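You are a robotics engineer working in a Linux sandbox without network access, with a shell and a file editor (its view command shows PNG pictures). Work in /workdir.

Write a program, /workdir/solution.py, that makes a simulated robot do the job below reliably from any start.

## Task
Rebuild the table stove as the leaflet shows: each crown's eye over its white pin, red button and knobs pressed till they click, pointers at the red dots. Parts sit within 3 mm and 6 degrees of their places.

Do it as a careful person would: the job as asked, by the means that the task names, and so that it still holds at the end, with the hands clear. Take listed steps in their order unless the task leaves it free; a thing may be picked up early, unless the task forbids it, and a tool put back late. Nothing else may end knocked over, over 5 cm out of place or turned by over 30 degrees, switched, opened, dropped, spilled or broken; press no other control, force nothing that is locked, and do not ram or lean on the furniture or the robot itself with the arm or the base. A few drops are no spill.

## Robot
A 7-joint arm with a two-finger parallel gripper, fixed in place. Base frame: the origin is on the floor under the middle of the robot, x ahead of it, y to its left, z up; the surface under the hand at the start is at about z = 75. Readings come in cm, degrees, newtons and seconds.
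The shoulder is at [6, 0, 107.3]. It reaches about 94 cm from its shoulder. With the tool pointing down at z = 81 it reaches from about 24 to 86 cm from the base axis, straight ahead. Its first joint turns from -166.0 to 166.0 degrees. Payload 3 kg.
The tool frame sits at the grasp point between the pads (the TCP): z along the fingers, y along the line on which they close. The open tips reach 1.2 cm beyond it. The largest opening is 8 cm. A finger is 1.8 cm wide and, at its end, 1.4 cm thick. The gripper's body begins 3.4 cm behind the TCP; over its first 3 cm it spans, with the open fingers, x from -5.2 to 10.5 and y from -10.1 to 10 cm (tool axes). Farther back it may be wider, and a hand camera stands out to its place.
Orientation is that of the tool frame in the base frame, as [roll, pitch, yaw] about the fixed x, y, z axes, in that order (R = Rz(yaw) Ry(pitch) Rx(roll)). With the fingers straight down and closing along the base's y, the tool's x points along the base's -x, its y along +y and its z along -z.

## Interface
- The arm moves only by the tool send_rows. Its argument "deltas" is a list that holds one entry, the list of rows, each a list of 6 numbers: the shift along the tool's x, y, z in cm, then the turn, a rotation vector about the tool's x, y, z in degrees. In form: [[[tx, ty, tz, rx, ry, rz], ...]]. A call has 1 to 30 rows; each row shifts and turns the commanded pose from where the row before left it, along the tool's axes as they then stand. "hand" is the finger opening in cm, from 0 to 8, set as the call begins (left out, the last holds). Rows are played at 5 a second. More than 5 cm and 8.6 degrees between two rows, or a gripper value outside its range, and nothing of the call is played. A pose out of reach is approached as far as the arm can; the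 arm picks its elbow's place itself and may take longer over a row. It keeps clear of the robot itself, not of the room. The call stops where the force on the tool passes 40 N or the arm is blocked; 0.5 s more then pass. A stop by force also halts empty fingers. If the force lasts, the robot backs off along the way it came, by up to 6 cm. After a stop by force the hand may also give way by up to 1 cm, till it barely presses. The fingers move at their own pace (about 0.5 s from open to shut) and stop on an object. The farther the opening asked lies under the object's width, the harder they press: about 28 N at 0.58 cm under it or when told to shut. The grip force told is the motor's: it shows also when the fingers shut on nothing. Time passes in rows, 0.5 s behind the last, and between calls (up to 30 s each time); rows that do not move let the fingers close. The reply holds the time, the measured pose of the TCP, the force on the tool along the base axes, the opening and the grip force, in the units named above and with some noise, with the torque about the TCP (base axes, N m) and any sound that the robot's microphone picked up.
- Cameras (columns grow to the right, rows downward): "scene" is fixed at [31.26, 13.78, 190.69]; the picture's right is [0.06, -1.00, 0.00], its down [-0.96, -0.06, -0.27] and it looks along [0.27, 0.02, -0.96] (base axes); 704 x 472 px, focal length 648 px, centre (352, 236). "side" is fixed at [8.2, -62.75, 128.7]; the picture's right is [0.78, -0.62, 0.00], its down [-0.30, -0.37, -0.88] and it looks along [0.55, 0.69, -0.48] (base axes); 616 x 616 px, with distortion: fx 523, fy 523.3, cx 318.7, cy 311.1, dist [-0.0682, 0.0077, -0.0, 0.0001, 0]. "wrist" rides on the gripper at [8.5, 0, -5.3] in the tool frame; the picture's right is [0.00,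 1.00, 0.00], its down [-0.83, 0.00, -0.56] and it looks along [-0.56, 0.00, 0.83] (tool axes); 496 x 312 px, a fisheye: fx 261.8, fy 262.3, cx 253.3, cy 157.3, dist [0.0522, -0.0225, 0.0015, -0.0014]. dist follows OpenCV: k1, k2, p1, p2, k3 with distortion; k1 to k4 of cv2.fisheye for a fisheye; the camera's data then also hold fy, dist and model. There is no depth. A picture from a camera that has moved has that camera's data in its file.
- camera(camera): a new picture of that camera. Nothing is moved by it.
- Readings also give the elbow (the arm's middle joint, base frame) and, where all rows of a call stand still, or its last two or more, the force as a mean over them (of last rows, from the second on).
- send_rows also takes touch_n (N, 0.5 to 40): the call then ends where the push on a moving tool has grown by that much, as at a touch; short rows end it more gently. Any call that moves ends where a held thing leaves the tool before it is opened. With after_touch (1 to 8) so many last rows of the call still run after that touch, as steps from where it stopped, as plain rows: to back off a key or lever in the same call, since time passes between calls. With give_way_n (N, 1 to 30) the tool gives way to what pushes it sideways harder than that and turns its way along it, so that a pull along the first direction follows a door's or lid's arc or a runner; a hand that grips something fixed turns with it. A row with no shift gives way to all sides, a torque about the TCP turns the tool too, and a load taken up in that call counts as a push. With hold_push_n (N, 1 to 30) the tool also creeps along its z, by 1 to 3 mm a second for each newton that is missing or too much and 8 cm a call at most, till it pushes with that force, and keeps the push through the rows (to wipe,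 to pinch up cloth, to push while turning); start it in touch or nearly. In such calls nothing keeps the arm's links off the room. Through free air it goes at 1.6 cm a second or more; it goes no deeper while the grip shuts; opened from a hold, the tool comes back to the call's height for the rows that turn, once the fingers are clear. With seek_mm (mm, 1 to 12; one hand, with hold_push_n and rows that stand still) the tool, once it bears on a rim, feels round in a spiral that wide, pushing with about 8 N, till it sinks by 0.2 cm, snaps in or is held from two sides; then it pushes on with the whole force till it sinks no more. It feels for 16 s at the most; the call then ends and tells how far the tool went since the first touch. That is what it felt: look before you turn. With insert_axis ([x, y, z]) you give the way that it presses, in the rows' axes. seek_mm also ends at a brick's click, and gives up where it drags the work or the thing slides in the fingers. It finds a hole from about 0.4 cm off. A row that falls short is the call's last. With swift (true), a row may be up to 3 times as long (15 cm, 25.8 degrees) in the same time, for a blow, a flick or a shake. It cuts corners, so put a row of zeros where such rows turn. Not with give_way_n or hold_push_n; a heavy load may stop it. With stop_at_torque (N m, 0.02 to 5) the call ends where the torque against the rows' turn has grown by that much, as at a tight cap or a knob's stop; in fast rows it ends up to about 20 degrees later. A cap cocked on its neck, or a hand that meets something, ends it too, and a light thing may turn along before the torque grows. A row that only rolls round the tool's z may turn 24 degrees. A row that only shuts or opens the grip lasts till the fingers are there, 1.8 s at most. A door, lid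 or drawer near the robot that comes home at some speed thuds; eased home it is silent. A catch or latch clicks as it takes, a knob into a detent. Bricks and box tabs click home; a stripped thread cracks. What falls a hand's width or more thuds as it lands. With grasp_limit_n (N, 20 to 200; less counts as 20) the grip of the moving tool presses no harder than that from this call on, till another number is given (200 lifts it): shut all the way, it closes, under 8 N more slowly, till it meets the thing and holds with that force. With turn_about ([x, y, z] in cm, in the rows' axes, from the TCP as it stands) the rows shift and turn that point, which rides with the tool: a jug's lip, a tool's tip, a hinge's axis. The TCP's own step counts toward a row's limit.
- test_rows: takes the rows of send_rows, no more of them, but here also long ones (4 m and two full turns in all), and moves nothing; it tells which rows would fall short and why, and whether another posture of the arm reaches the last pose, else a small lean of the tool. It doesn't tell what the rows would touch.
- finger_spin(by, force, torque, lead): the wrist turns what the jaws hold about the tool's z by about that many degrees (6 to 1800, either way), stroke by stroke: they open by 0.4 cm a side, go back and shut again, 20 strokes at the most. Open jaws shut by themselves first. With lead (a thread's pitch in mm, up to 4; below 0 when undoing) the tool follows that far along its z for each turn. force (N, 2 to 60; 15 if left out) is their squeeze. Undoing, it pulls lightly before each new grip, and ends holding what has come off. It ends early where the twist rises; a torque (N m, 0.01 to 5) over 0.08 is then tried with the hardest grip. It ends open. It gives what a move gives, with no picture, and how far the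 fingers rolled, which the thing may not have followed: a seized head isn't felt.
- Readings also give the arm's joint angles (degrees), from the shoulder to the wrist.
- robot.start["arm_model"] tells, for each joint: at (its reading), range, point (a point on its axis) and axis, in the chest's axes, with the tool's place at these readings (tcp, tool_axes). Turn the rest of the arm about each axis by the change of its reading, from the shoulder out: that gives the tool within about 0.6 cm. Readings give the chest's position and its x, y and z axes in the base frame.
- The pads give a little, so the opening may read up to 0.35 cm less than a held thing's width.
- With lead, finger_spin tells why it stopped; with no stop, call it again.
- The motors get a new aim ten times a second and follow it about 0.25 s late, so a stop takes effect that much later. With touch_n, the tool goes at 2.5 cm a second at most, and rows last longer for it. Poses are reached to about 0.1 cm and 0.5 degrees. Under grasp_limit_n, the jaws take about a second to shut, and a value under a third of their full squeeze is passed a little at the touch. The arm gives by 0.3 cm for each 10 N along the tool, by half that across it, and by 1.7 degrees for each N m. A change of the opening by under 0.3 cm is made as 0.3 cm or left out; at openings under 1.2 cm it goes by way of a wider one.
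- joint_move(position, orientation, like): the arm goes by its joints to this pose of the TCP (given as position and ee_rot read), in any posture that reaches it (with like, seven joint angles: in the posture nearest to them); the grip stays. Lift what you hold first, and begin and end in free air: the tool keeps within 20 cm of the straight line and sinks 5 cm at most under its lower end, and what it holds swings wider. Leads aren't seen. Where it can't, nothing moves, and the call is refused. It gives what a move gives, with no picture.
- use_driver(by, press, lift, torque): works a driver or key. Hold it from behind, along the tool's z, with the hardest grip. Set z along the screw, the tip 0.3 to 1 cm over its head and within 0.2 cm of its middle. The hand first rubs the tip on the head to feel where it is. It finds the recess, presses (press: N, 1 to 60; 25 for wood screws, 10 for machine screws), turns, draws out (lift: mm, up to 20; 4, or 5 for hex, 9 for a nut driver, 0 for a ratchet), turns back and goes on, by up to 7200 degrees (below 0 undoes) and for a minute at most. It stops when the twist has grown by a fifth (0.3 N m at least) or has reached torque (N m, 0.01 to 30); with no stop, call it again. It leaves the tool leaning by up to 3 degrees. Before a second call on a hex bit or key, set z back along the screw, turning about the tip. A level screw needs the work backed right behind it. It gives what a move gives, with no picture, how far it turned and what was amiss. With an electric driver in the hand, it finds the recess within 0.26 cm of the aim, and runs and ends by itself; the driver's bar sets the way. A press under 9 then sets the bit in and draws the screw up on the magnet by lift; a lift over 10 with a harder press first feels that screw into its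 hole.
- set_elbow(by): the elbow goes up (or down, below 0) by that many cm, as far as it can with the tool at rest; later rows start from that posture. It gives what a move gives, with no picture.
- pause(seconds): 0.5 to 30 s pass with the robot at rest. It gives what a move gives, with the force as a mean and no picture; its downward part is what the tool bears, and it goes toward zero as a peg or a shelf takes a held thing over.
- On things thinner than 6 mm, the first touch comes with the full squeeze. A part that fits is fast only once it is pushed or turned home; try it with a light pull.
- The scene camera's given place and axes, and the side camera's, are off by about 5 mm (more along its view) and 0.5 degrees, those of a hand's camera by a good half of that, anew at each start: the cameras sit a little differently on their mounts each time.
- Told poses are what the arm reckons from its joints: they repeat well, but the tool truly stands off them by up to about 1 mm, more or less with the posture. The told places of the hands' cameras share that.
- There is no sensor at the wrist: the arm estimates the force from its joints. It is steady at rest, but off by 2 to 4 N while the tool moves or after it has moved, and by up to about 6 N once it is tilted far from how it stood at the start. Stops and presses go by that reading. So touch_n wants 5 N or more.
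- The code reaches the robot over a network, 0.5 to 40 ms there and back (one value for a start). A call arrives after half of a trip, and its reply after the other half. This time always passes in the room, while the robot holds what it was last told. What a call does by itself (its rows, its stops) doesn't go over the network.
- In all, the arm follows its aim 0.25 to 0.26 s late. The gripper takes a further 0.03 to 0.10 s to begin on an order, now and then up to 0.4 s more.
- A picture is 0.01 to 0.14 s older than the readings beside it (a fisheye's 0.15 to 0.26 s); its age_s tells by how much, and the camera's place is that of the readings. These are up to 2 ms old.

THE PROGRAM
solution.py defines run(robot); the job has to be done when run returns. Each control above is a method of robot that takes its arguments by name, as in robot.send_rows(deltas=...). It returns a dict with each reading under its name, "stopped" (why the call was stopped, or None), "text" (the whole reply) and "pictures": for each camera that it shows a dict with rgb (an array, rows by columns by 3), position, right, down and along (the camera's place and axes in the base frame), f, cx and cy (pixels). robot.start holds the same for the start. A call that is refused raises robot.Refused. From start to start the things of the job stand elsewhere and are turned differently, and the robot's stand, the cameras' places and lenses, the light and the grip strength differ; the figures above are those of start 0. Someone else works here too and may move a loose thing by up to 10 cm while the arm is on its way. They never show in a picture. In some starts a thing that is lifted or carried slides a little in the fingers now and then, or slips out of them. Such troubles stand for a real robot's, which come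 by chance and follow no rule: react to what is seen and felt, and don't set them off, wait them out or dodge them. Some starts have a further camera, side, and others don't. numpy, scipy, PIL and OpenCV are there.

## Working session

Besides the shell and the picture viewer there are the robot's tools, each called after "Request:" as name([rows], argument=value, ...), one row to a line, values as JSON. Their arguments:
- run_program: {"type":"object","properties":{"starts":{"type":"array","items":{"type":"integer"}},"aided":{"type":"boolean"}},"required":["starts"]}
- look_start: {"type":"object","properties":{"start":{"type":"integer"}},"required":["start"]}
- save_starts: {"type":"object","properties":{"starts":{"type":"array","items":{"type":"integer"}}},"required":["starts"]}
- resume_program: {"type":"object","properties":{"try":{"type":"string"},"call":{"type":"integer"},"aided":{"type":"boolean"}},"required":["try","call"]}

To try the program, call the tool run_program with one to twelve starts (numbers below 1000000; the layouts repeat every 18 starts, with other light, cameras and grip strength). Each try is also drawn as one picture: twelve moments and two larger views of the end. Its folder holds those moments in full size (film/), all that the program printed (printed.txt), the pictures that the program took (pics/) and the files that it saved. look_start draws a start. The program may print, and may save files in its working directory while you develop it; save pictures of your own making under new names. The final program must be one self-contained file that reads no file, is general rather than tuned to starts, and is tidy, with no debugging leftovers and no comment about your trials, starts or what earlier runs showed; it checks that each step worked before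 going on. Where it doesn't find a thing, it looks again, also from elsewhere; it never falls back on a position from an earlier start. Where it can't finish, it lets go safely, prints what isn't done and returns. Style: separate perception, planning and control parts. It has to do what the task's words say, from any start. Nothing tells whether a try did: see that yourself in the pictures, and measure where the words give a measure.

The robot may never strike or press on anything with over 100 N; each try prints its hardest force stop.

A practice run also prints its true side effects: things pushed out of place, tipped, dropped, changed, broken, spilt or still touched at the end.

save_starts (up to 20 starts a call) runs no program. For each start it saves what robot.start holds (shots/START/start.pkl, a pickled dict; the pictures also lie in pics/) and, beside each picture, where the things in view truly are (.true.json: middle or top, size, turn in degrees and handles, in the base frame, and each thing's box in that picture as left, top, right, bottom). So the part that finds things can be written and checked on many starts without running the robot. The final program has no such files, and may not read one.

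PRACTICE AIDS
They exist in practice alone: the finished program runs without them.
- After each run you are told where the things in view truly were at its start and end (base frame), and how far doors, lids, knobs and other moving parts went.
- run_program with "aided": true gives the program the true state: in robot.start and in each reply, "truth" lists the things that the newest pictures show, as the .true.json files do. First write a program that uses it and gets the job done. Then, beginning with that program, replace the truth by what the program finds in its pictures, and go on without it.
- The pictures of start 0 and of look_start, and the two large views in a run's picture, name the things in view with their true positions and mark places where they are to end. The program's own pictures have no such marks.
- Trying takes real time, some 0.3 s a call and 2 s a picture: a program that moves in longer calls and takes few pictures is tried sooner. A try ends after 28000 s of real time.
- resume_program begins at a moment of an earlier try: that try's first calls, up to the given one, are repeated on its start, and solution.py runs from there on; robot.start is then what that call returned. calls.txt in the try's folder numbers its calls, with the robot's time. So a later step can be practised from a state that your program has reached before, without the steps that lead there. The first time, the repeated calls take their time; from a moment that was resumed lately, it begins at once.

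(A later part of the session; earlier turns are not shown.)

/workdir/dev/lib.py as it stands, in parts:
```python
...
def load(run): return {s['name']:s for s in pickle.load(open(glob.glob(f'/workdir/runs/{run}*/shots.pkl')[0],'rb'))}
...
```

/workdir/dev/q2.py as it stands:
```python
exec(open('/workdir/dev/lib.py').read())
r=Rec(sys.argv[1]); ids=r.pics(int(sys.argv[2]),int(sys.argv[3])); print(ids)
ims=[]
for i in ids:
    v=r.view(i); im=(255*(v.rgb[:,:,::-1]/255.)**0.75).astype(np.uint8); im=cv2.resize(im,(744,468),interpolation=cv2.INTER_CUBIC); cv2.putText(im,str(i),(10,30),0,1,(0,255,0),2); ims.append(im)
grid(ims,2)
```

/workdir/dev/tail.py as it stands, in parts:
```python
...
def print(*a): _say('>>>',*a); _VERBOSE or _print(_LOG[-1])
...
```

```bash
cd /workdir; awk -F'[# ]' '$2>=385 && $2<560' runs/065_start132/log.txt | cut -c1-200 | grep -v "track_stove\|track_board"; export OMP_NUM_THREADS=1; python dev/q2.py 065_start132 395 450
```

```text
#390 t567    ! None snap [66.57, 19.88, 84.4] [-3.7, -3.5, 19.4] 1.21 
#391 t568 insert right knob True left [0.02 -0.03 0.01 | -0.1 -0.4 -0.3] head -178 lean 0 reach 55.0 bend 40 roll -164 j7 -142.2
#396 t574   turn in sits_well score 0.71 marks 0.60 change [-0.00 -0.02 0.05 | 0.1 -0.1 0.0]
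#396 t574 sits_well right knob True 1v [-0.00 -0.02 0.05 | 0.1 -0.1 0.0] sight 1.00
#396 t574 advance ==== right knob True
#405 t586   identify 2 views score 0.46 marks 1.00 (43.66 -15.16 75.13 yaw 0.0 lean 17.3)
#405 t586   fit in find_near score 0.25 change [-0.04 -0.01 0.07 | -0.0 0.0 0.0]
#405 t586   identify 2 views score 0.71 marks 1.00 (44.56 -14.78 75.66 yaw -3.4 lean 79.6)
#405 t586 examine red button at [ 43.9 -15.1  75.9] -> True (44.56 -14.78 75.66 yaw 34.8 lean 79.6)
#405 t586 is_home red button False
#405 t586 plan_grasp red button NONE
#405 t586 plan_grasp red button cost 18.1 [1.11 0.00 0.38 | 0.0 78.0 0.0] head 33 lean 10 reach 36.7 bend 22 roll -72
#411 t594   refit score 0.80 marks 1.00 change [0.04 -0.02 0.00 | -0.7 -0.1 -0.1]
#415 t601 plan_set_down (45.27 -19.00 75.95 yaw -90.0 lean 30.0) head -90 lean 48 reach 48.0 bend 64 roll 20
#422 t616 advance ==== red button False
#433 t629   identify 2 views score 0.74 marks 1.00 (44.99 -19.72 75.16 yaw -90.3 lean 0.5)
#433 t629   fit in find_near score 0.73 change [0.01 0.01 0.14 | -0.0 0.0 -0.0]
#433 t629   identify 2 views score 0.74 marks 1.00 (44.97 -19.72 75.16 yaw -0.0 lean 1.4)
#433 t629 examine red button at [ 45.3 -19.1  75.9] -> True (45.00 -19.73 75.14 yaw 173.6 lean 0.0)
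#433 t629 is_home red button False
#433 t629 plan_grasp red button cost 0.2 [0.25 0.00 1.77 | 0.0 12.0 0.0] head -26 lean 12 reach 40.5 bend 30 roll -0
#439 t638   refit score 0.77 marks 1.00 change [-0.01 0.00 0.03 | 0.1 0.0 0.0]
#446 t647 find_in_hand score 0.98 change [0.05 -0.05 0.07 | 0.4 -0.9 -0.1] width 1.71
#451 t655 find_in_hand score 0.88 change [0.04 0.07 0.06 | -0.5 -1.4 0.1] width 1.71
#455 t658 find_in_hand score 0.91 change [0.07 -0.02 -0.04 | 0.2 -1.7 0.0] width 1.71
#459 t662    ! stopped in row 5: the force on the tool changed by as much a None [66.75, 11.09, 84.55] [-1.1, 0.3, 1.7] 1.71 
#460 t664    ! stopped in row 4: the force on the tool changed by as much a None [66.75, 11.09, 84.55] [-1.2, 1.0, 2.6] 1.71 
#462 t681 insert red button False left [0.16 0.30 -0.90 | 0.2 0.0 -0.1] head 102 lean 8 reach 52.8 bend 38 roll -80 j7 -60.3
#467 t685 find_in_hand score 0.89 change [-0.24 -0.01 0.28 | 0.1 4.4 0.0] width 1.71
#471 t688 find_in_hand score 0.86 change [-0.01 -0.01 0.04 | 0.1 0.4 -0.0] width 1.71
#475 t693    ! stopped in row 4: the force on the tool changed by as much a None [66.7, 11.28, 84.28] [-1.0, -1.3, 1.3] 1.71 
#476 t694    ! stopped in row 4: the force on the tool changed by as much a None [66.7, 11.28, 84.28] [-1.2, -1.8, 2.3] 1.71 
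#478 t712 insert red button False left [0.46 0.25 -0.98 | -0.0 0.2 0.2] head 101 lean 13 reach 53.1 bend 39 roll -73 j7 -57.1
#483 t715 find_in_hand score 0.92 change [-0.03 -0.01 0.20 | -0.0 0.7 -0.1] width 1.67
#487 t720    ! stopped in row 4: the force on the tool changed by as much a None [66.71, 11.28, 84.07] [-1.0, 0.6, 1.9] 1.67 
#488 t721    ! stopped in row 5: the force on the tool changed by as much a None [66.7, 11.29, 84.07] [-1.0, 0.5, 1.8] 1.67 
#490 t739 insert red button False left [0.61 0.04 -1.13 | 0.4 -0.0 -0.5] head 102 lean 14 reach 53.2 bend 39 roll -73 j7 -58.0
#495 t742 find_in_hand score 0.94 change [0.01 0.00 0.02 | 0.1 -0.1 0.1] width 1.67
#499 t747    ! stopped in row 5: the force on the tool changed by as much a None [66.77, 11.31, 84.06] [-1.6, 2.3, 2.0] 1.67 
#500 t748    ! stopped in row 5: the force on the tool changed by as much a None [66.77, 11.31, 84.06] [-1.2, 2.3, 2.1] 1.67 
#502 t766 insert red button False left [0.21 -0.04 -1.18 | 0.3 0.2 -0.1] head 102 lean 14 reach 53.4 bend 39 roll -72 j7 -58.0
#505 t768 >>> The red button: it does not go into its seat.
#506 t769 plan_set_down (66.22 -18.58 76.70 yaw 60.0 lean 0.0) head 60 lean 13 reach 56.4 bend 40 roll -59
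#526 t797   identify 2 views score 0.88 marks 1.00 (66.17 -18.65 76.33 yaw 59.9 lean 0.7)
#526 t797   fit in find_near score 0.87 change [0.01 0.01 0.11 | -0.0 0.0 0.0]
#526 t797   identify 2 views score 0.88 marks 1.00 (66.17 -18.66 76.33 yaw -0.0 lean 0.7)
#526 t797 examine red button at [ 66.3 -18.5  77.1] -> True (66.17 -18.64 76.31 yaw -80.9 lean 0.0)
#526 t797 is_home red button False
#531 t804 draw_in 8 [9.2, -31.8, -0.4, 142.5, 0.0, 69.3, -127.1]
#537 t812   turn in sits_well score 0.72 marks 0.67 change [0.02 -0.01 -0.01 | -0.2 -0.3 -0.3]
#537 t812 sits_well right knob True 3v [0.02 -0.01 -0.01 | -0.2 -0.3 -0.3] sight 0.89
#537 t812   turn in sits_well score 0.70 marks 0.58 change [0.00 0.00 0.00 | 0.0 -0.1 0.3]
#537 t812 sits_well left knob True 3v [0.00 0.00 0.00 | 0.0 -0.1 0.3] sight 1.00
#537 t812   turn in sits_well score 0.67 marks 0.49 change [0.09 0.07 0.06 | 0.0 0.1 -0.0]
#537 t812 sits_well right pan support True 3v [0.09 0.07 0.06 | 0.0 0.1 -0.0] sight 0.95
#537 t812   turn in sits_well score 0.65 marks 0.48 change [0.08 -0.00 0.05 | -0.1 -0.0 -0.3]
#537 t812 sits_well left pan support True 3v [0.08 -0.00 0.05 | -0.1 -0.0 -0.3] sight 0.95
#537 t812 sits_well small lid False 3v [0.08 -0.00 -0.06 | -1.7 0.6 0.0] sight 1.00
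#546 t828 sits_well small lid True 3v [0.08 -0.08 -0.05 | -0.9 -1.5 0.0] sight 1.00
#546 t828 sits_well large lid True 3v [-0.00 -0.08 0.00 | -0.9 1.2 0.0] sight 1.00
#546 t828   turn in sits_well score 0.54 marks 0.58 change [0.04 -0.21 0.22 | -2.5 2.6 0.5]
#546 t828 sits_well small crown True 3v [0.04 -0.21 0.22 | -2.5 2.6 0.5] sight 0.59
#546 t828   turn in sits_well score 0.53 marks 0.48 change [0.02 0.03 0.29 | 0.1 -0.1 0.4]
#546 t828 sits_well large crown True 3v [0.02 0.03 0.29 | 0.1 -0.1 0.4] sight 0.57
#546 t828 sits_well right drip ring True 3v [0.02 -0.03 -0.12 | 0.2 -0.1 0.0] sight 0.78
#546 t828 sits_well left drip ring True 3v [0.01 -0.00 -0.09 | -0.2 -0.1 -0.2] sight 0.73
#546 t828 inspect ==== ['red button']
#546 t828 plan_grasp red button cost 0.0 [0.00 0.00 1.70 | 0.0 0.0 0.0] head -81 lean 0 reach 54.9 bend 33 roll 64
#551 t841   refit score 0.89 marks 1.00 change [-0.02 -0.01 0.04 | -0.1 0.1 -0.0]
#558 t850 find_in_hand score 0.92 change [0.19 -0.02 -0.23 | 0.2 -2.5 0.0] width 1.64
[396, 400, 405, 411, 428, 433, 439, 446]
```

View /workdir/v/a.png

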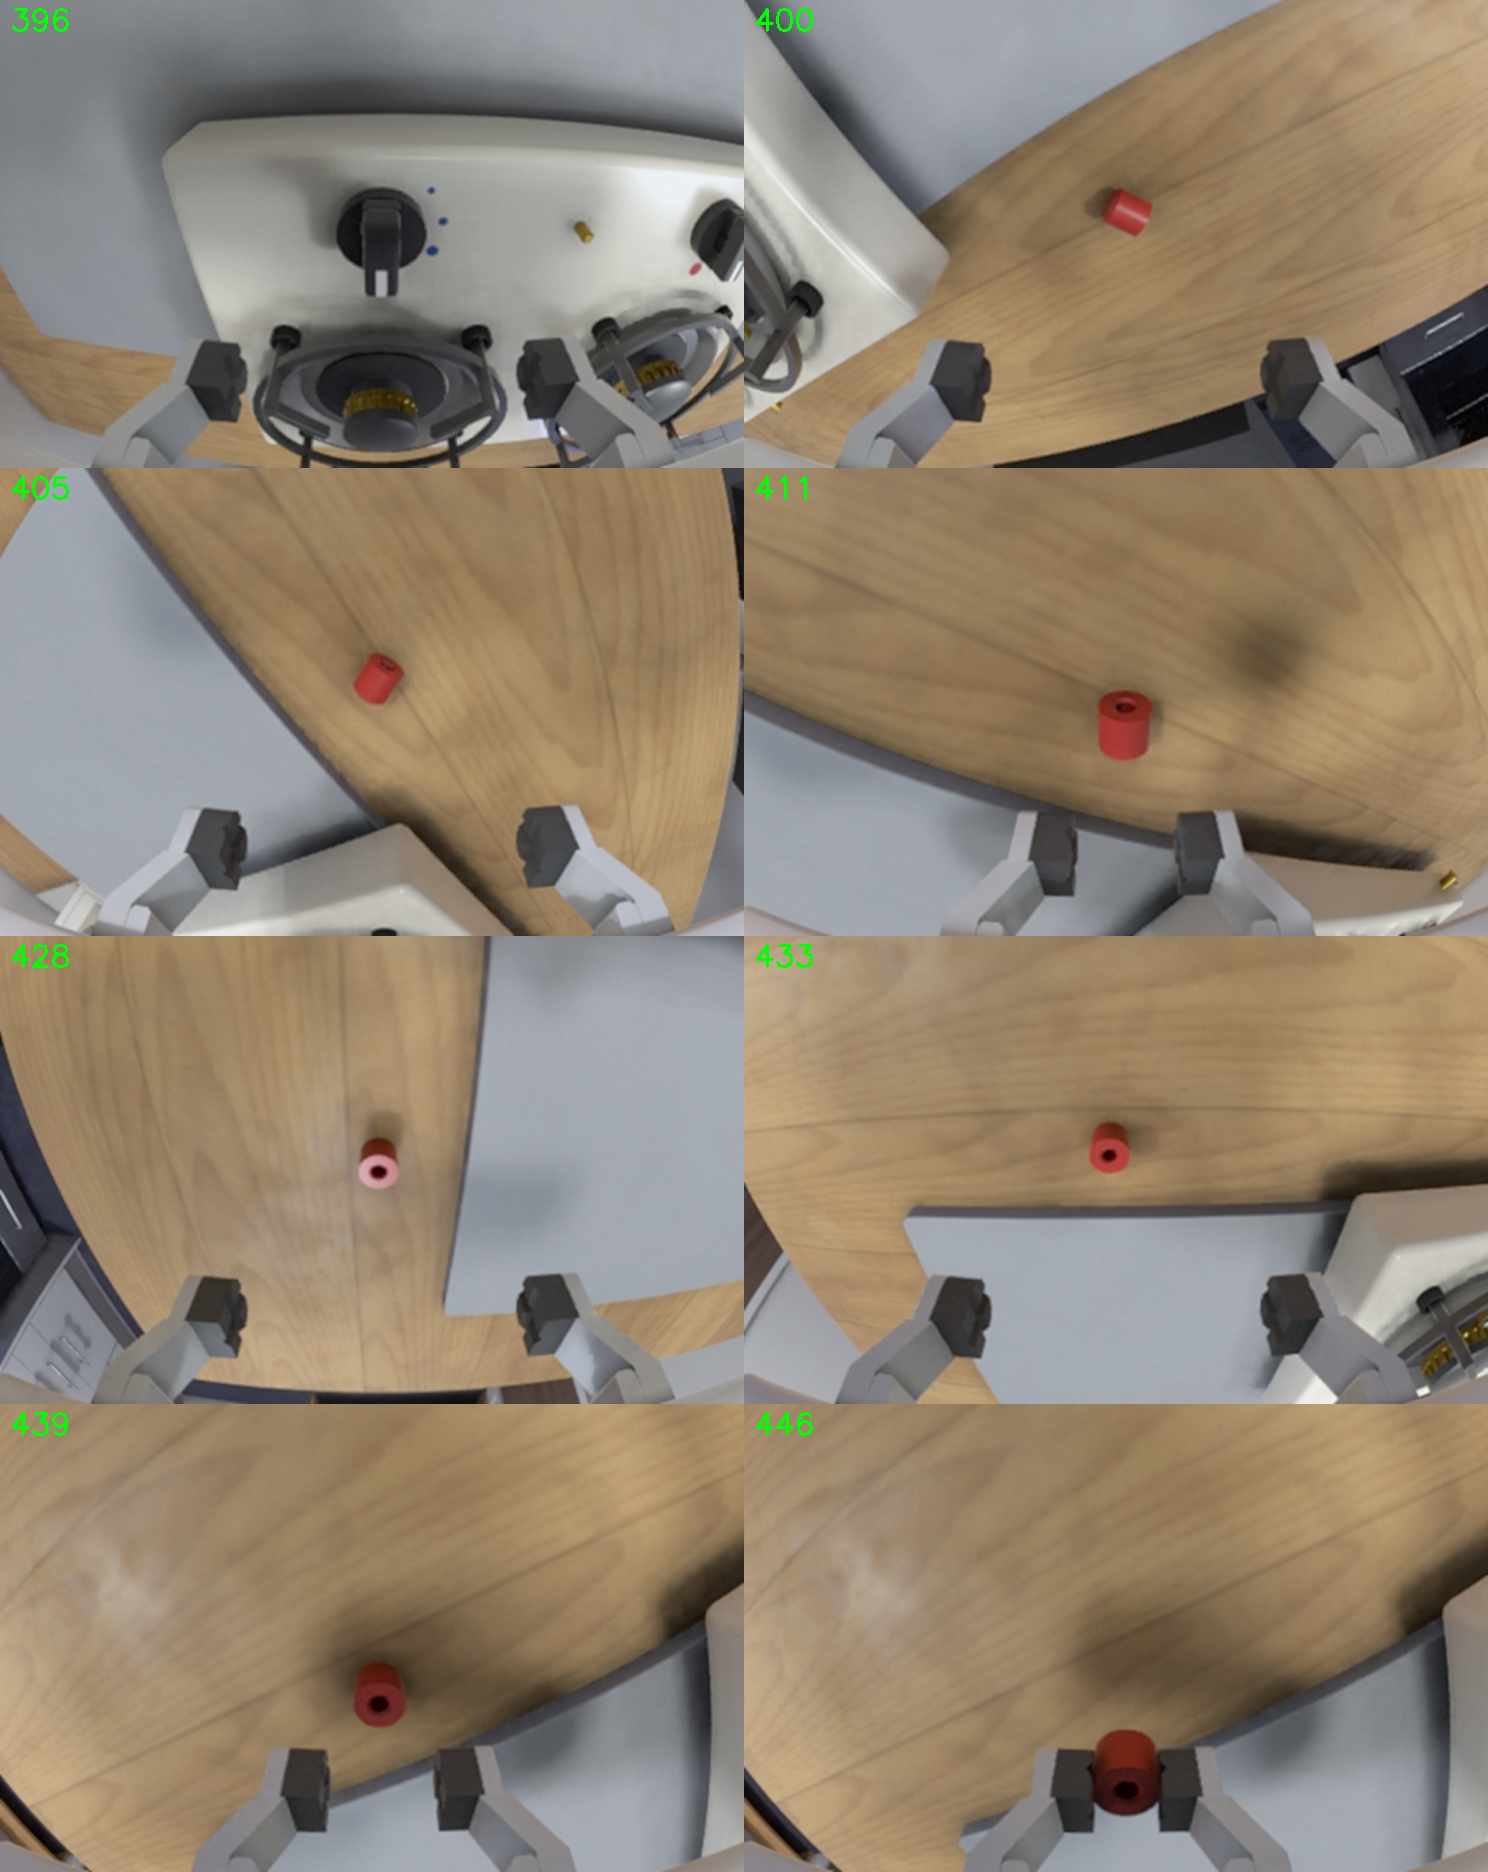

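```bash
cd /workdir; awk -F'[# ]' '$2>=400 && $2<900' runs/065_start127/log.txt | cut -c1-200 | grep -v "track_stove\|track_board\|  fit in\|turn in" | head -150; export OMP_NUM_THREADS=1; python dev/q2.py 065_start127 515 570
```

```text
#405 t606   identify 2 views score 0.74 marks 0.66 (53.26 -15.58 76.17 yaw 98.9 lean 0.5)
#405 t606 examine right knob at [ 53.2 -15.7  76.6] -> True (53.27 -15.58 76.18 yaw 99.1 lean 0.1)
#405 t606 plan_grasp right knob cost 0.0 [-0.00 -0.13 2.74 | 4.7 4.7 -89.9] head 9 lean 6 reach 43.7 bend 28 roll -22
#408 t612 draw_in -20 [-19.7, -31.2, -2.4, 142.0, -1.3, 69.1, -33.5]
#412 t618   refit score 0.70 marks 0.58 change [0.03 -0.04 0.07 | -0.2 -0.1 -0.5]
#417 t625 plan_set_down (63.17 -2.75 76.20 yaw 15.0 lean 0.0) head -75 lean 6 reach 49.8 bend 31 roll 62
#421 t634    ! stopped in row 15: the force on the tool changed by as much  None [63.21, -2.88, 79.17] [-1.6, -0.1, 0.0] 1.22 
#423 t638 plan_grasp right pan support cost 0.6 [4.72 4.72 4.15 | -9.4 22.7 44.3] head -129 lean 25 reach 62.9 bend 47 roll 82
#429 t645   refit score 0.70 marks 0.62 change [-0.13 -0.14 -0.26 | -0.5 -0.6 0.2]
#435 t654 find_in_hand score 0.76 change [0.10 -0.06 -0.04 | 0.6 1.8 -1.4] width 0.68
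#441 t670    ! stopped in row 16: the force on the tool changed by as much  None [21.87, -30.53, 77.33] [-1.8, -1.5, 2.3] 0.68 
#443 t673 advance ==== right pan support False
#452 t689   identify 2 views score 0.44 marks 0.43 (27.55 -26.04 74.14 yaw -2.5 lean 12.4)
#452 t689   identify 2 views score 0.44 marks 0.43 (27.55 -26.03 74.13 yaw -2.5 lean 12.5)
#452 t689 examine right pan support at [ 27.  -25.9  76.1] -> True (27.55 -26.04 74.14 yaw -2.5 lean 12.4)
#452 t689 is_home right pan support False
#456 t699 draw_in -82 [-81.4, -21.6, -7.9, 133.9, -3.1, 67.6, -144.6]
#459 t702 look_at_cloth [ 39.3 -28.9  76.7] area 227 home [ 91.9 -20.   76.7]
#459 t702 find_snag [ 7.2 -1.   0. ]
#459 t702 swing_to_trail 8
#459 t702 plan_pinch (43.69 -26.95 77.00 yaw -70.9 lean 174.0) head -0 lean 6 reach 40.7 bend 23 roll -35
#463 t713    ! stopped in row 20: the force on the tool changed by as much  None [43.82, -27.04, 76.83] [-1.5, 0.4, 2.0] 6.99 
#465 t718 pinch_up [43.79, -27.05, 76.61] [-2.2, -0.3, 7.9] width 0.21
#465 t718 plan_pull 10 (39.79 -27.21 77.90 yaw 141.2 lean 171.0) head 141 lean 9 reach 38.7 bend 26 roll -180 -> (63.18 -27.92 80.94 yaw 0.0 lean 180.0) head 154 lean 0 reach 55.1 bend 36 roll -180
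#485 t747    tug 0.21 39.7:1 40.5:2 41.3:1 42.0:2 42.7:4 43.5:8 44.0:11 45.2:8 45.5:13 46.5:13 46.9:21 48.7:2 48.7:3 49.3:4 50.2:6 50.8:8 51.4:14 52.0:24 54.0:1
#488 t757 advance ==== right pan support False
#495 t769   identify 2 views score 0.68 marks 0.61 (28.03 -26.56 74.55 yaw -0.1 lean 7.0)
#495 t769 examine right pan support at [ 27.1 -26.   76.1] -> True (28.03 -26.56 74.55 yaw -0.1 lean 7.0)
#495 t769 is_home right pan support False
#501 t781 look_at_cloth [ 48.3 -29.6  76.7] area 209 home [ 91.9 -20.   76.7]
#501 t781 plan_cloth_release (89.90 -20.47 79.50 yaw 166.3 lean 153.0) head 166 lean 27 reach 70.4 bend 29 roll -180
#505 t794    ! stopped in row 25: the force on the tool changed by as much  None [48.39, -29.57, 76.49] [0.5, -0.3, 1.3] 6.97 
#507 t802 pinch_up [48.41, -29.61, 76.5] [-0.1, -1.1, 6.9] width 0.78
#512 t816 advance ==== right pan support False
#520 t826   identify 2 views score 0.61 marks 0.57 (28.03 -26.57 74.54 yaw -0.1 lean 6.9)
#520 t826 examine right pan support at [ 27.8 -26.6  76.6] -> True (28.03 -26.57 74.54 yaw -0.1 lean 6.9)
#520 t826 is_home right pan support False
#523 t833 look_at_cloth [ 92.5 -20.5  76.7] area 188 home [ 91.9 -20.   76.7]
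#523 t833 advance ==== right pan support False
#524 t837 draw_in -26 [-27.3, -30.5, -2.9, 141.5, -1.4, 68.9, -68.1]
#530 t846   identify 2 views score 0.63 marks 0.60 (28.03 -26.60 74.57 yaw -0.2 lean 6.8)
#530 t846 examine right pan support at [ 27.8 -26.6  76.5] -> True (28.03 -26.60 74.57 yaw -0.2 lean 6.8)
#530 t846 is_home right pan support False
#539 t861 sits_well left pan support True 3v [-0.00 -0.00 0.09 | -0.1 -0.1 0.2] sight 0.96
#539 t861 sits_well small lid True 3v [0.02 -0.06 0.08 | 0.6 0.9 -0.0] sight 1.00
#539 t861 sits_well large lid True 3v [0.06 -0.00 0.03 | 1.8 -2.2 0.0] sight 1.00
#539 t861 sits_well small crown True 3v [0.03 -0.16 0.31 | -4.9 0.8 0.1] sight 0.66
#539 t861 sits_well large crown True 3v [0.08 -0.04 0.24 | -1.7 -3.0 -1.3] sight 0.50
#539 t861 sits_well right drip ring True 3v [0.10 0.03 -0.07 | -0.4 0.2 -0.1] sight 0.82
#539 t861 sits_well left drip ring True 3v [-0.09 -0.10 -0.02 | -0.2 -0.1 -0.0] sight 0.73
#539 t861 inspect ==== ['right pan support', 'left knob', 'right knob', 'red button']
#539 t861 plan_grasp right pan support cost 0.2 [4.68 4.68 4.07 | -4.7 11.4 44.8] head -45 lean 8 reach 35.4 bend 24 roll -15
#544 t874   refit score 0.68 marks 0.56 change [-0.03 0.04 -0.04 | -0.0 0.2 0.0]
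#551 t883 find_in_hand score 0.57 change [0.17 -0.04 -0.27 | -0.5 7.2 6.1] width 0.68
#556 t894 find_in_hand score 0.85 change [-0.25 0.10 0.12 | -0.3 2.5 -2.6] width 0.68
#559 t899 find_in_hand score 0.79 change [-0.03 0.03 0.01 | 0.1 0.1 0.0] width 0.68
#562 t905    ! stopped in row 12: the force on the tool changed by as much  None [69.9, 7.47, 85.97] [-1.3, 0.6, 0.1] 0.68 
#562 t905 insert right pan support True left [0.02 0.00 -0.06 | 0.0 0.0 -0.1] head -49 lean 22 reach 60.7 bend 64 roll 41 j7 52.3
#567 t911 sits_well right pan support True 1v [0.00 0.01 0.03 | 0.2 0.1 0.1] sight 0.78
#567 t911 advance ==== right pan support True
#576 t922   identify 2 views score 0.72 marks 0.65 (60.41 44.59 76.28 yaw -59.5 lean 0.2)
#576 t922 examine left knob at [60.5 44.5 76.6] -> True (60.41 44.58 76.28 yaw -59.6 lean 0.1)
#576 t922 is_home left knob False
#576 t922 plan_grasp left knob cost 2.2 [-0.25 0.00 2.72 | -18.8 0.0 179.0] head 120 lean 12 reach 63.0 bend 48 roll -68
#582 t931   refit score 0.82 marks 0.77 change [-0.05 0.02 -0.06 | -0.0 0.1 -0.5]
#588 t939 find_in_hand score 0.86 change [0.04 -0.06 0.04 | 0.4 -0.6 0.5] width 3.33
#593 t945 find_in_hand score 0.85 change [-0.01 0.01 -0.04 | 0.0 -0.7 0.1] width 3.33
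#596 t948 find_in_hand score 0.86 change [0.03 0.03 0.03 | 0.0 0.1 0.0] width 3.33
#604 t958    ! None snap [53.36, 30.05, 84.41] [-5.9, -6.6, 19.0] 3.33 
#605 t959 insert left knob True left [-0.04 0.01 0.03 | 0.1 0.1 -0.1] head 89 lean 11 reach 49.6 bend 42 roll -44 j7 -25.9
#610 t965 sits_well left knob True 1v [-0.02 -0.00 -0.02 | -0.1 0.3 -0.3] sight 0.85
#610 t965 advance ==== left knob True
#612 t969 draw_in 36 [36.5, -29.6, 3.7, 140.7, 1.8, 68.8, -26.4]
#621 t980   identify 2 views score 0.79 marks 0.73 (63.12 -2.79 76.27 yaw 14.7 lean 0.4)
#621 t980 examine right knob at [63.2 -2.8 76.6] -> True (63.12 -2.78 76.27 yaw 14.8 lean 0.1)
#621 t980 is_home right knob False
#621 t980 plan_grasp right knob cost 0.0 [0.00 0.00 2.75 | 0.0 0.0 90.0] head 105 lean 0 reach 49.0 bend 27 roll -108
#627 t989   refit score 0.72 marks 0.59 change [0.01 -0.01 0.00 | 0.2 0.1 0.4]
#634 t998 find_in_hand score 0.73 change [0.22 -0.04 -0.05 | 0.7 -2.9 0.8] width 1.22
#639 t1005 find_in_hand score 0.71 change [-0.14 0.05 0.09 | -0.4 2.5 -0.3] width 1.22
#643 t1008 find_in_hand score 0.70 change [0.01 0.02 -0.03 | 0.1 -0.1 0.0] width 1.22
#646 t1014    ! stopped in row 18: the force on the tool changed by as much  None [53.3, 12.25, 84.63] [0.4, 0.1, 1.1] 1.22 
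#651 t1019    ! None snap [53.27, 12.23, 84.52] [-5.9, -2.0, 18.0] 1.22 
#652 t1020 insert right knob True left [-0.01 -0.01 -0.01 | -0.0 -0.0 -0.1] head -1 lean 1 reach 40.0 bend 26 roll 16 j7 6.3
#657 t1026 sits_well right knob True 1v [0.00 -0.02 0.04 | -0.0 0.2 -0.5] sight 1.00
#657 t1026 advance ==== right knob True
#666 t1036   identify 2 views score 0.00 marks 1.00 (54.90 -5.20 73.33 yaw 0.0 lean 1.3)
#666 t1036   identify 2 views score 0.00 marks 1.00 (54.84 -7.76 79.10 yaw 0.6 lean 33.1)
#666 t1036 examine red button at [55.3 -5.6 77.1] -> False (55.28 -5.65 76.20 yaw -0.0 lean 0.1)
#669 t1042 take_stock red button (42.83 -4.54 75.00 yaw -0.0 lean 0.1)
#669 t1042 candidates red button [[42.8, -4.5, 75.9], [85.2, 72.4, 75.8]]
#678 t1057   identify 2 views score 0.74 marks 1.00 (42.83 -4.28 75.30 yaw -0.0 lean 1.1)
#678 t1057   identify 2 views score 0.73 marks 1.00 (42.83 -4.28 75.30 yaw -0.0 lean 1.1)
#678 t1057 examine red button at [42.8 -4.5 75.9] -> True (42.81 -4.27 75.28 yaw -44.8 lean 0.0)
#678 t1057 is_home red button False
#678 t1057 plan_grasp red button cost 0.4 [0.37 0.00 1.79 | 0.0 18.0 0.0] head -5 lean 18 reach 36.3 bend 32 roll -1
#684 t1069   refit score 0.87 marks 1.00 change [0.01 -0.01 0.00 | -0.2 -0.0 -0.1]
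#691 t1078 find_in_hand score 0.90 change [-0.13 0.01 -0.04 | -0.4 0.3 -0.4] width 1.66
#695 t1083 find_in_hand score 0.98 change [0.04 -0.01 -0.02 | 0.3 -0.1 0.2] width 1.66
#698 t1086 find_in_hand score 0.94 change [0.02 0.03 -0.01 | -0.1 -0.6 0.5] width 1.66
#702 t1090    ! stopped in row 4: the force on the tool changed by as much a None [53.85, 21.03, 84.83] [-1.1, 0.5, 0.6] 1.66 
#703 t1091    ! stopped in row 4: the force on the tool changed by as much a None [53.84, 21.03, 84.83] [-1.6, 0.4, 1.1] 1.66 
#705 t1109 insert red button False left [0.67 0.02 -0.91 | 0.4 -0.2 0.3] head -1 lean 18 reach 49.3 bend 53 roll 17 j7 18.4
#710 t1112 find_in_hand score 0.93 change [-0.07 -0.02 0.11 | 0.0 -1.3 -0.4] width 1.61
#714 t1116    ! stopped in row 4: the force on the tool changed by as much a None [53.91, 21.04, 84.65] [-0.7, 1.3, 0.3] 1.61 
#715 t1118    ! stopped in row 4: the force on the tool changed by as much a None [53.91, 21.04, 84.65] [-0.9, 1.2, 0.5] 1.61 
#717 t1136 insert red button False left [0.01 -0.01 -1.20 | -0.2 0.2 -0.3] head 0 lean 17 reach 49.6 bend 52 roll 16 j7 17.2
#722 t1139 find_in_hand score 0.94 change [-0.02 0.01 0.03 | -0.1 -2.6 0.1] width 1.61
#726 t1142 find_in_hand score 0.94 change [0.05 0.00 -0.02 | -0.1 -0.2 -0.1] width 1.61
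#730 t1146    ! stopped in row 5: the force on the tool changed by as much a None [53.84, 21.09, 84.68] [-1.1, 0.6, 0.0] 1.61 
#731 t1148    ! stopped in row 4: the force on the tool changed by as much a None [53.84, 21.09, 84.68] [-0.9, 0.7, 0.3] 1.61 
#733 t1166 insert red button False left [-0.01 0.03 -1.19 | 0.1 0.0 -0.3] head 0 lean 14 reach 48.5 bend 48 roll 17 j7 18.2
#738 t1169 find_in_hand score 0.91 change [-0.01 0.01 0.02 | -0.2 -0.9 0.0] width 1.61
#742 t1174    ! stopped in row 5: the force on the tool changed by as much a None [53.81, 21.11, 84.64] [-1.2, 0.5, -0.1] 1.61 
#743 t1175    ! stopped in row 5: the force on the tool changed by as much a None [53.82, 21.11, 84.64] [-1.2, 0.4, -0.2] 1.61 
#745 t1193 insert red button False left [0.01 0.10 -1.22 | -0.2 0.1 -0.4] head 0 lean 13 reach 48.1 bend 46 roll 17 j7 18.2
#748 t1195 >>> The red button: it does not go into its seat.
#749 t1196 plan_set_down (39.34 23.96 75.00 yaw 30.0 lean 0.0) head 30 lean 13 reach 38.4 bend 28 roll 2
#750 t1199    ! stopped in row 9: the held thing left the tool; the commande None [39.66, 24.23, 81.92] [-0.2, 1.0, -1.0] 0.0 
#750 t1199 >>> While setting it down: it slipped out of the fingers.
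#763 t1213   identify 2 views score 0.00 marks 1.00 (38.34 24.74 76.60 yaw 0.0 lean 6.6)
#763 t1213   identify 2 views score 0.10 marks 1.00 (40.21 23.87 80.14 yaw 8.0 lean 110.1)
#763 t1213 examine red button at [39.3 24.  75.9] -> False (39.28 23.98 75.00 yaw 30.3 lean 0.0)
#766 t1221 take_stock red button None
#766 t1221 candidates red button [[85.2, 72.5, 75.8]]
#766 t1221 examine red button at [85.2 72.5 75.8] -> False None
#768 t1229 take_stock red button None
#768 t1229 candidates red button [[85.2, 72.4, 75.8]]
#771 t1234 candidates red button [[44.9, 25.7, 75.8], [84.6, 52.1, 75.8], [89.9, 50.7, 75.8]]
#780 t1244   identify 2 views score 0.74 marks 1.00 (44.99 25.58 75.05 yaw 0.0 lean 0.4)
#780 t1244   identify 2 views score 0.73 marks 1.00 (44.99 25.59 75.05 yaw 0.0 lean 0.4)
#780 t1244 examine red button at [44.9 25.7 75.8] -> True (44.99 25.59 75.04 yaw -142.4 lean 0.0)
#780 t1244 is_home red button False
#790 t1257 sits_well right knob True 3v [-0.02 -0.00 0.01 | -0.1 0.3 -0.7] sight 1.00
#790 t1257 sits_well left knob True 3v [0.03 0.00 0.02 | 0.4 -0.8 -1.6] sight 1.00
#790 t1257 sits_well right pan support True 3v [-0.00 0.01 0.08 | -0.1 0.1 0.1] sight 0.98
#790 t1257 sits_well left pan support True 3v [-0.02 -0.00 0.10 | 0.0 -0.1 0.1] sight 0.96
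#790 t1257 sits_well small lid True 3v [0.01 -0.01 0.05 | 1.0 1.8 0.0] sight 0.96
#790 t1257 sits_well large lid True 3v [0.04 0.02 -0.05 | 2.1 2.9 0.0] sight 0.97
#790 t1257 sits_well small crown True 3v [0.05 -0.08 0.29 | -2.5 1.7 0.5] sight 0.60
#790 t1257 sits_well large crown True 3v [-0.02 -0.04 0.30 | -0.6 -0.8 0.9] sight 0.52
#790 t1257 sits_well right drip ring True 3v [0.10 0.04 -0.06 | -0.1 0.0 -0.1] sight 0.76
#790 t1257 sits_well left drip ring True 3v [-0.10 -0.10 -0.03 | 0.0 -0.1 -0.0] sight 0.72
#790 t1257 inspect ==== ['red button']
#790 t1257 plan_grasp red button cost 0.4 [0.37 0.00 1.79 | 0.0 18.0 0.0] head 158 lean 18 reach 41.9 bend 16 roll -66
#795 t1277   refit score 0.75 marks 1.00 change [0.04 0.00 -0.09 | -0.1 -0.3 -0.0]
#801 t1285 find_in_hand score 0.81 change [0.18 -0.07 -0.18 | 0.4 -1.6 -0.5] width 1.72
#805 t1293 find_in_hand score 0.92 change [-0.12 0.09 0.15 | -0.4 -3.7 0.4] width 1.72
#809 t1296 find_in_hand score 0.89 change [0.05 -0.01 -0.07 | 0.3 -0.3 0.2] width 1.72
#813 t1301    ! stopped in row 11: the force on the tool changed by as much  None [53.7, 21.07, 84.23] [-0.5, 1.4, 1.3] 1.72 
[517, 520, 523, 527, 530, 533, 536, 539, 544, 551, 556, 559, 567]
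```

View /workdir/v/a.png

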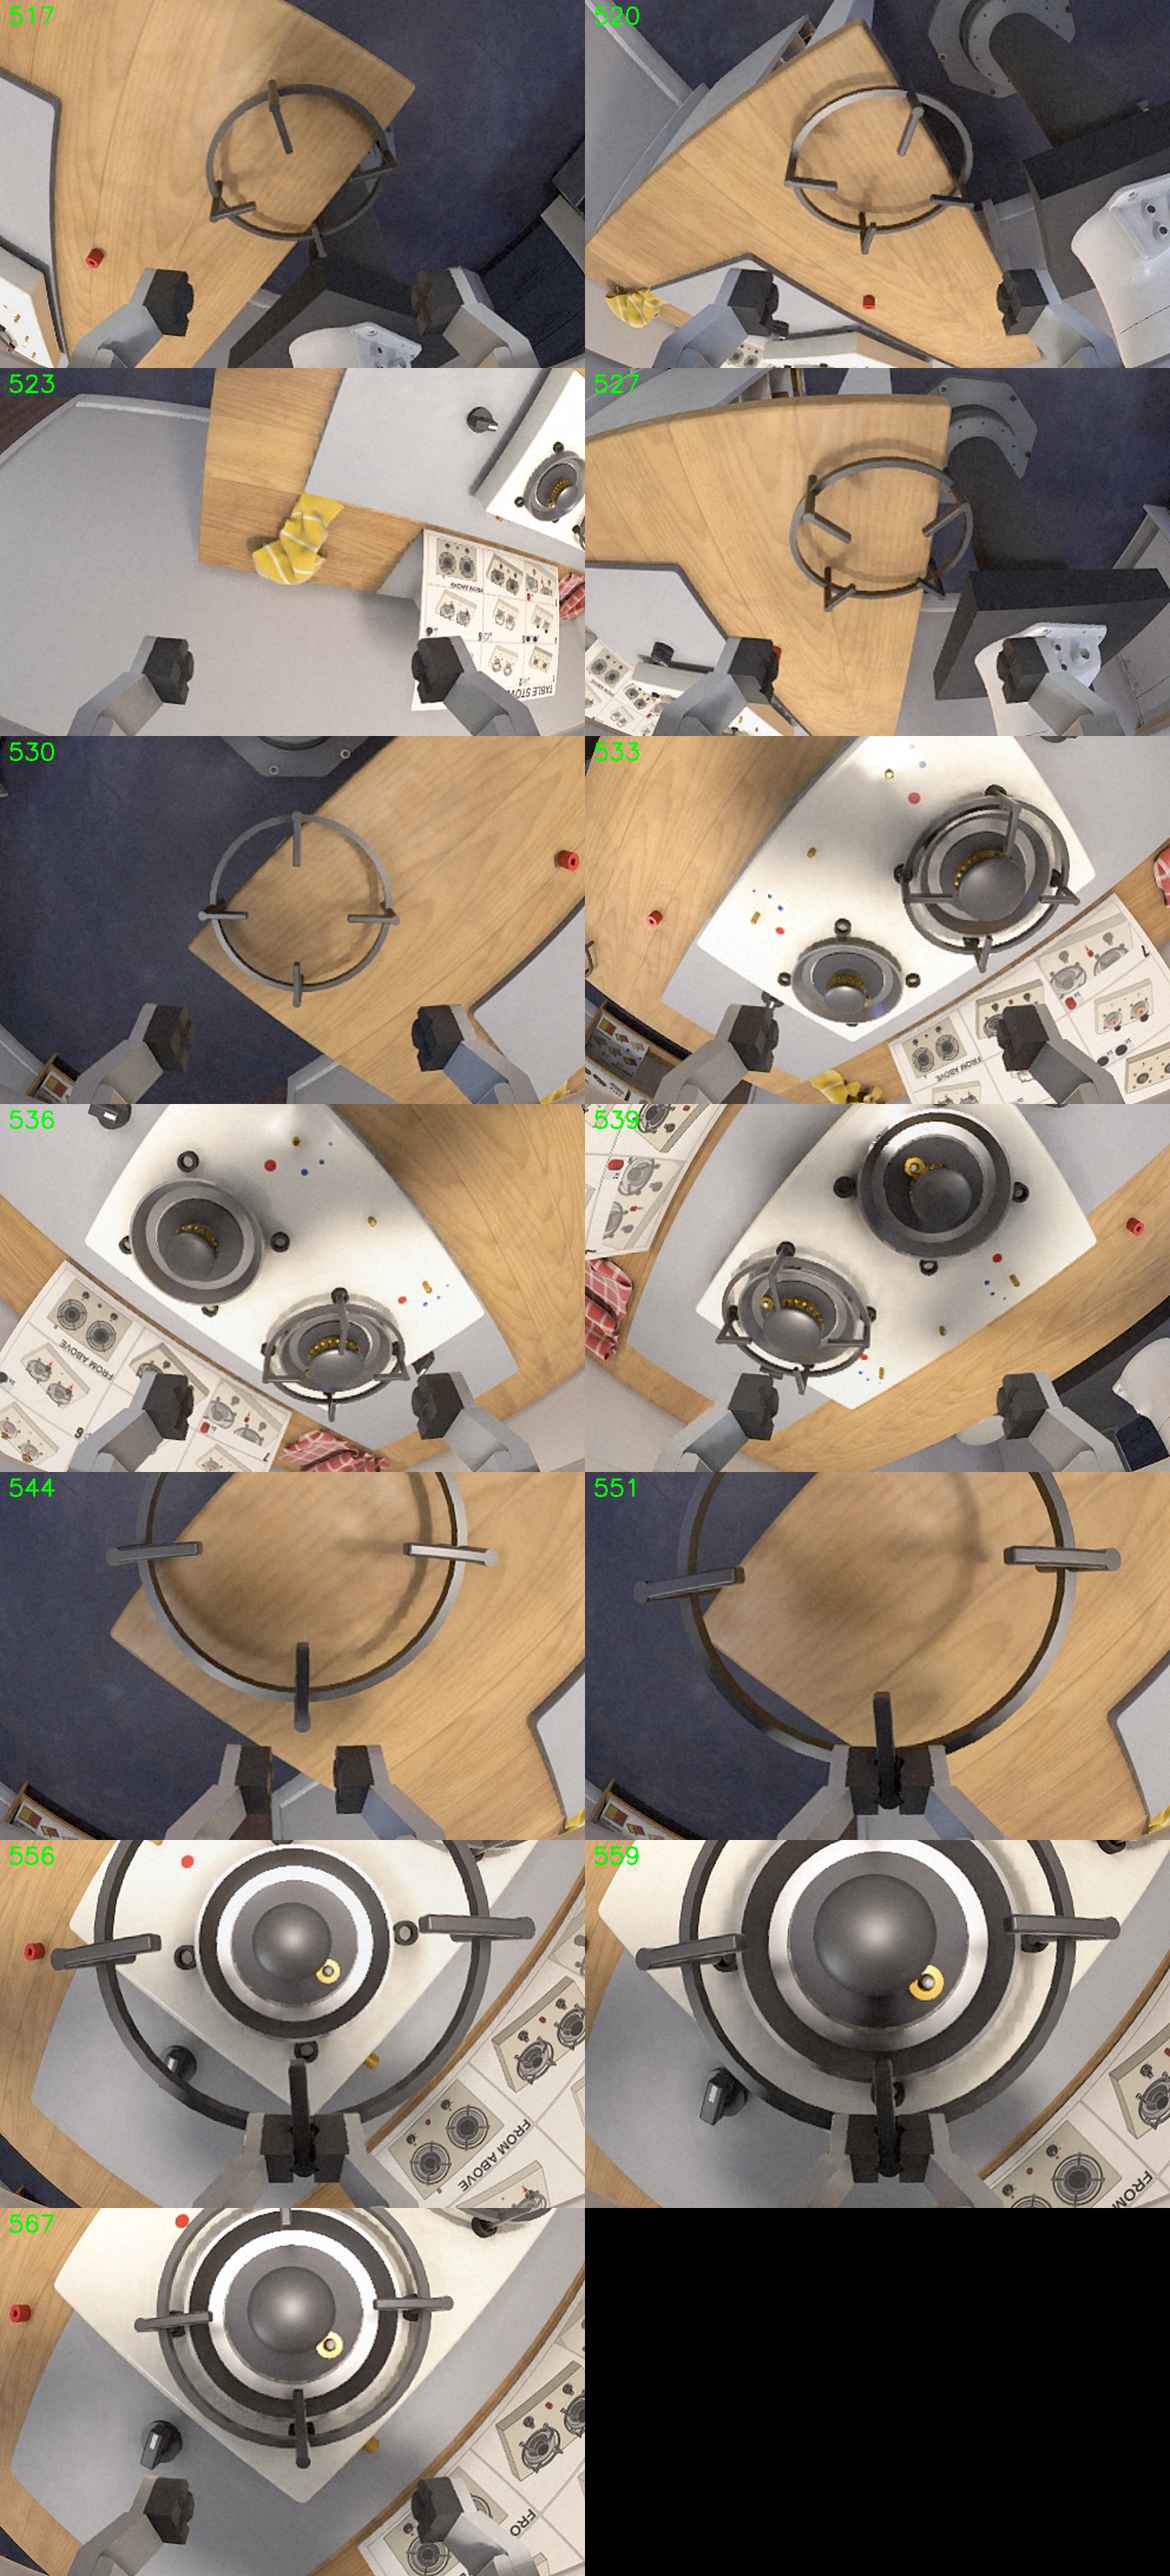

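View /workdir/runs/065_start127/film.png

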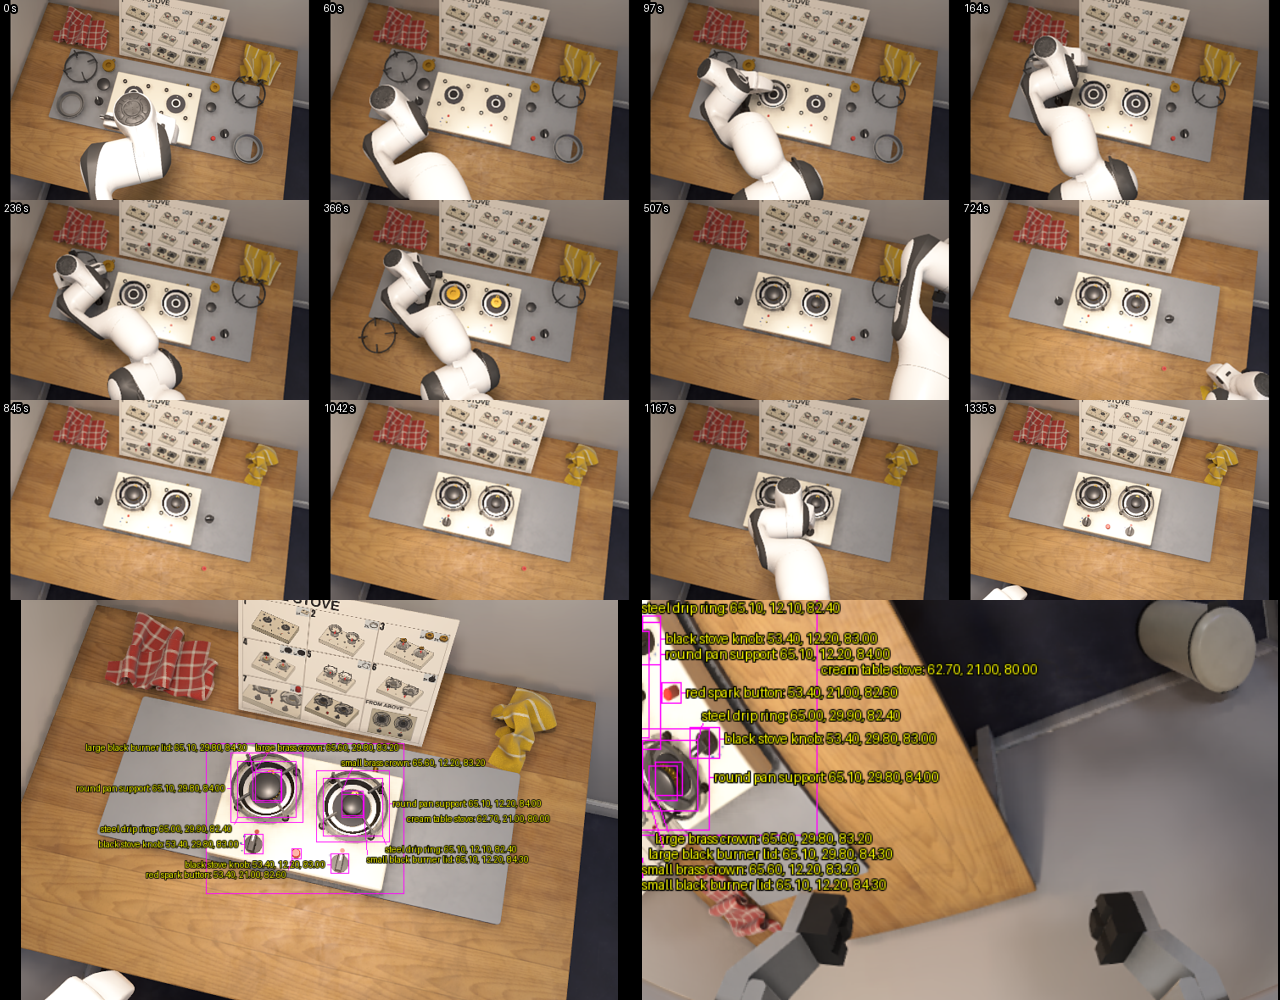

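```bash
cd /workdir; export OMP_NUM_THREADS=1; ls runs/065_start127/film; python - <<'E'
import json,glob
for f in glob.glob('/workdir/shots/1/pics/*scene.true.json'):
    d=json.load(open(f)); print(d.keys()); print([t['name'] for t in d['things']])
E
ls runs | awk -F'start' '{n=$2+0; l=n%18; if(l==1||l==2||l==7||l==15) print $0, l}' | tail -40
```

```text
00_0s.png
01_60s.png
02_97s.png
03_164s.png
04_236s.png
05_366s.png
06_507s.png
07_724s.png
08_845s.png
09_1042s.png
10_1167s.png
11_1335s.png
dict_keys(['time_s', 'things'])
['cream table stove', 'steel drip ring', 'large brass crown', 'large black burner lid', 'round pan support', 'steel drip ring', 'small brass crown', 'small black burner lid', 'round pan support', 'black stove knob', 'black stove knob', 'red spark button', 'grey stove board']
043_start15 15
044_start2 2
045_start15 15
046_start2 2
047_start15 15
048_start15 15
049_start7 7
050_start7 7
051_start7 7
052_start7 7
053_start19 1
053_start20 2
053_start25 7
053_start33 15
054_start25 7
055_start25 7
055_start43 7
055_start61 7
055_start79 7
056_start25 7
057_start25 7
058_start43 7
059_start61 7
060_start79 7
061_start25 7
061_start37 1
061_start38 2
061_start51 15
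061_start55 1
061_start56 2
061_start69 15
061_start97 7
062_start38 2
063_start109 1
063_start110 2
063_start115 7
064_start123 15
065_start127 1
065_start128 2
065_start133 7
```

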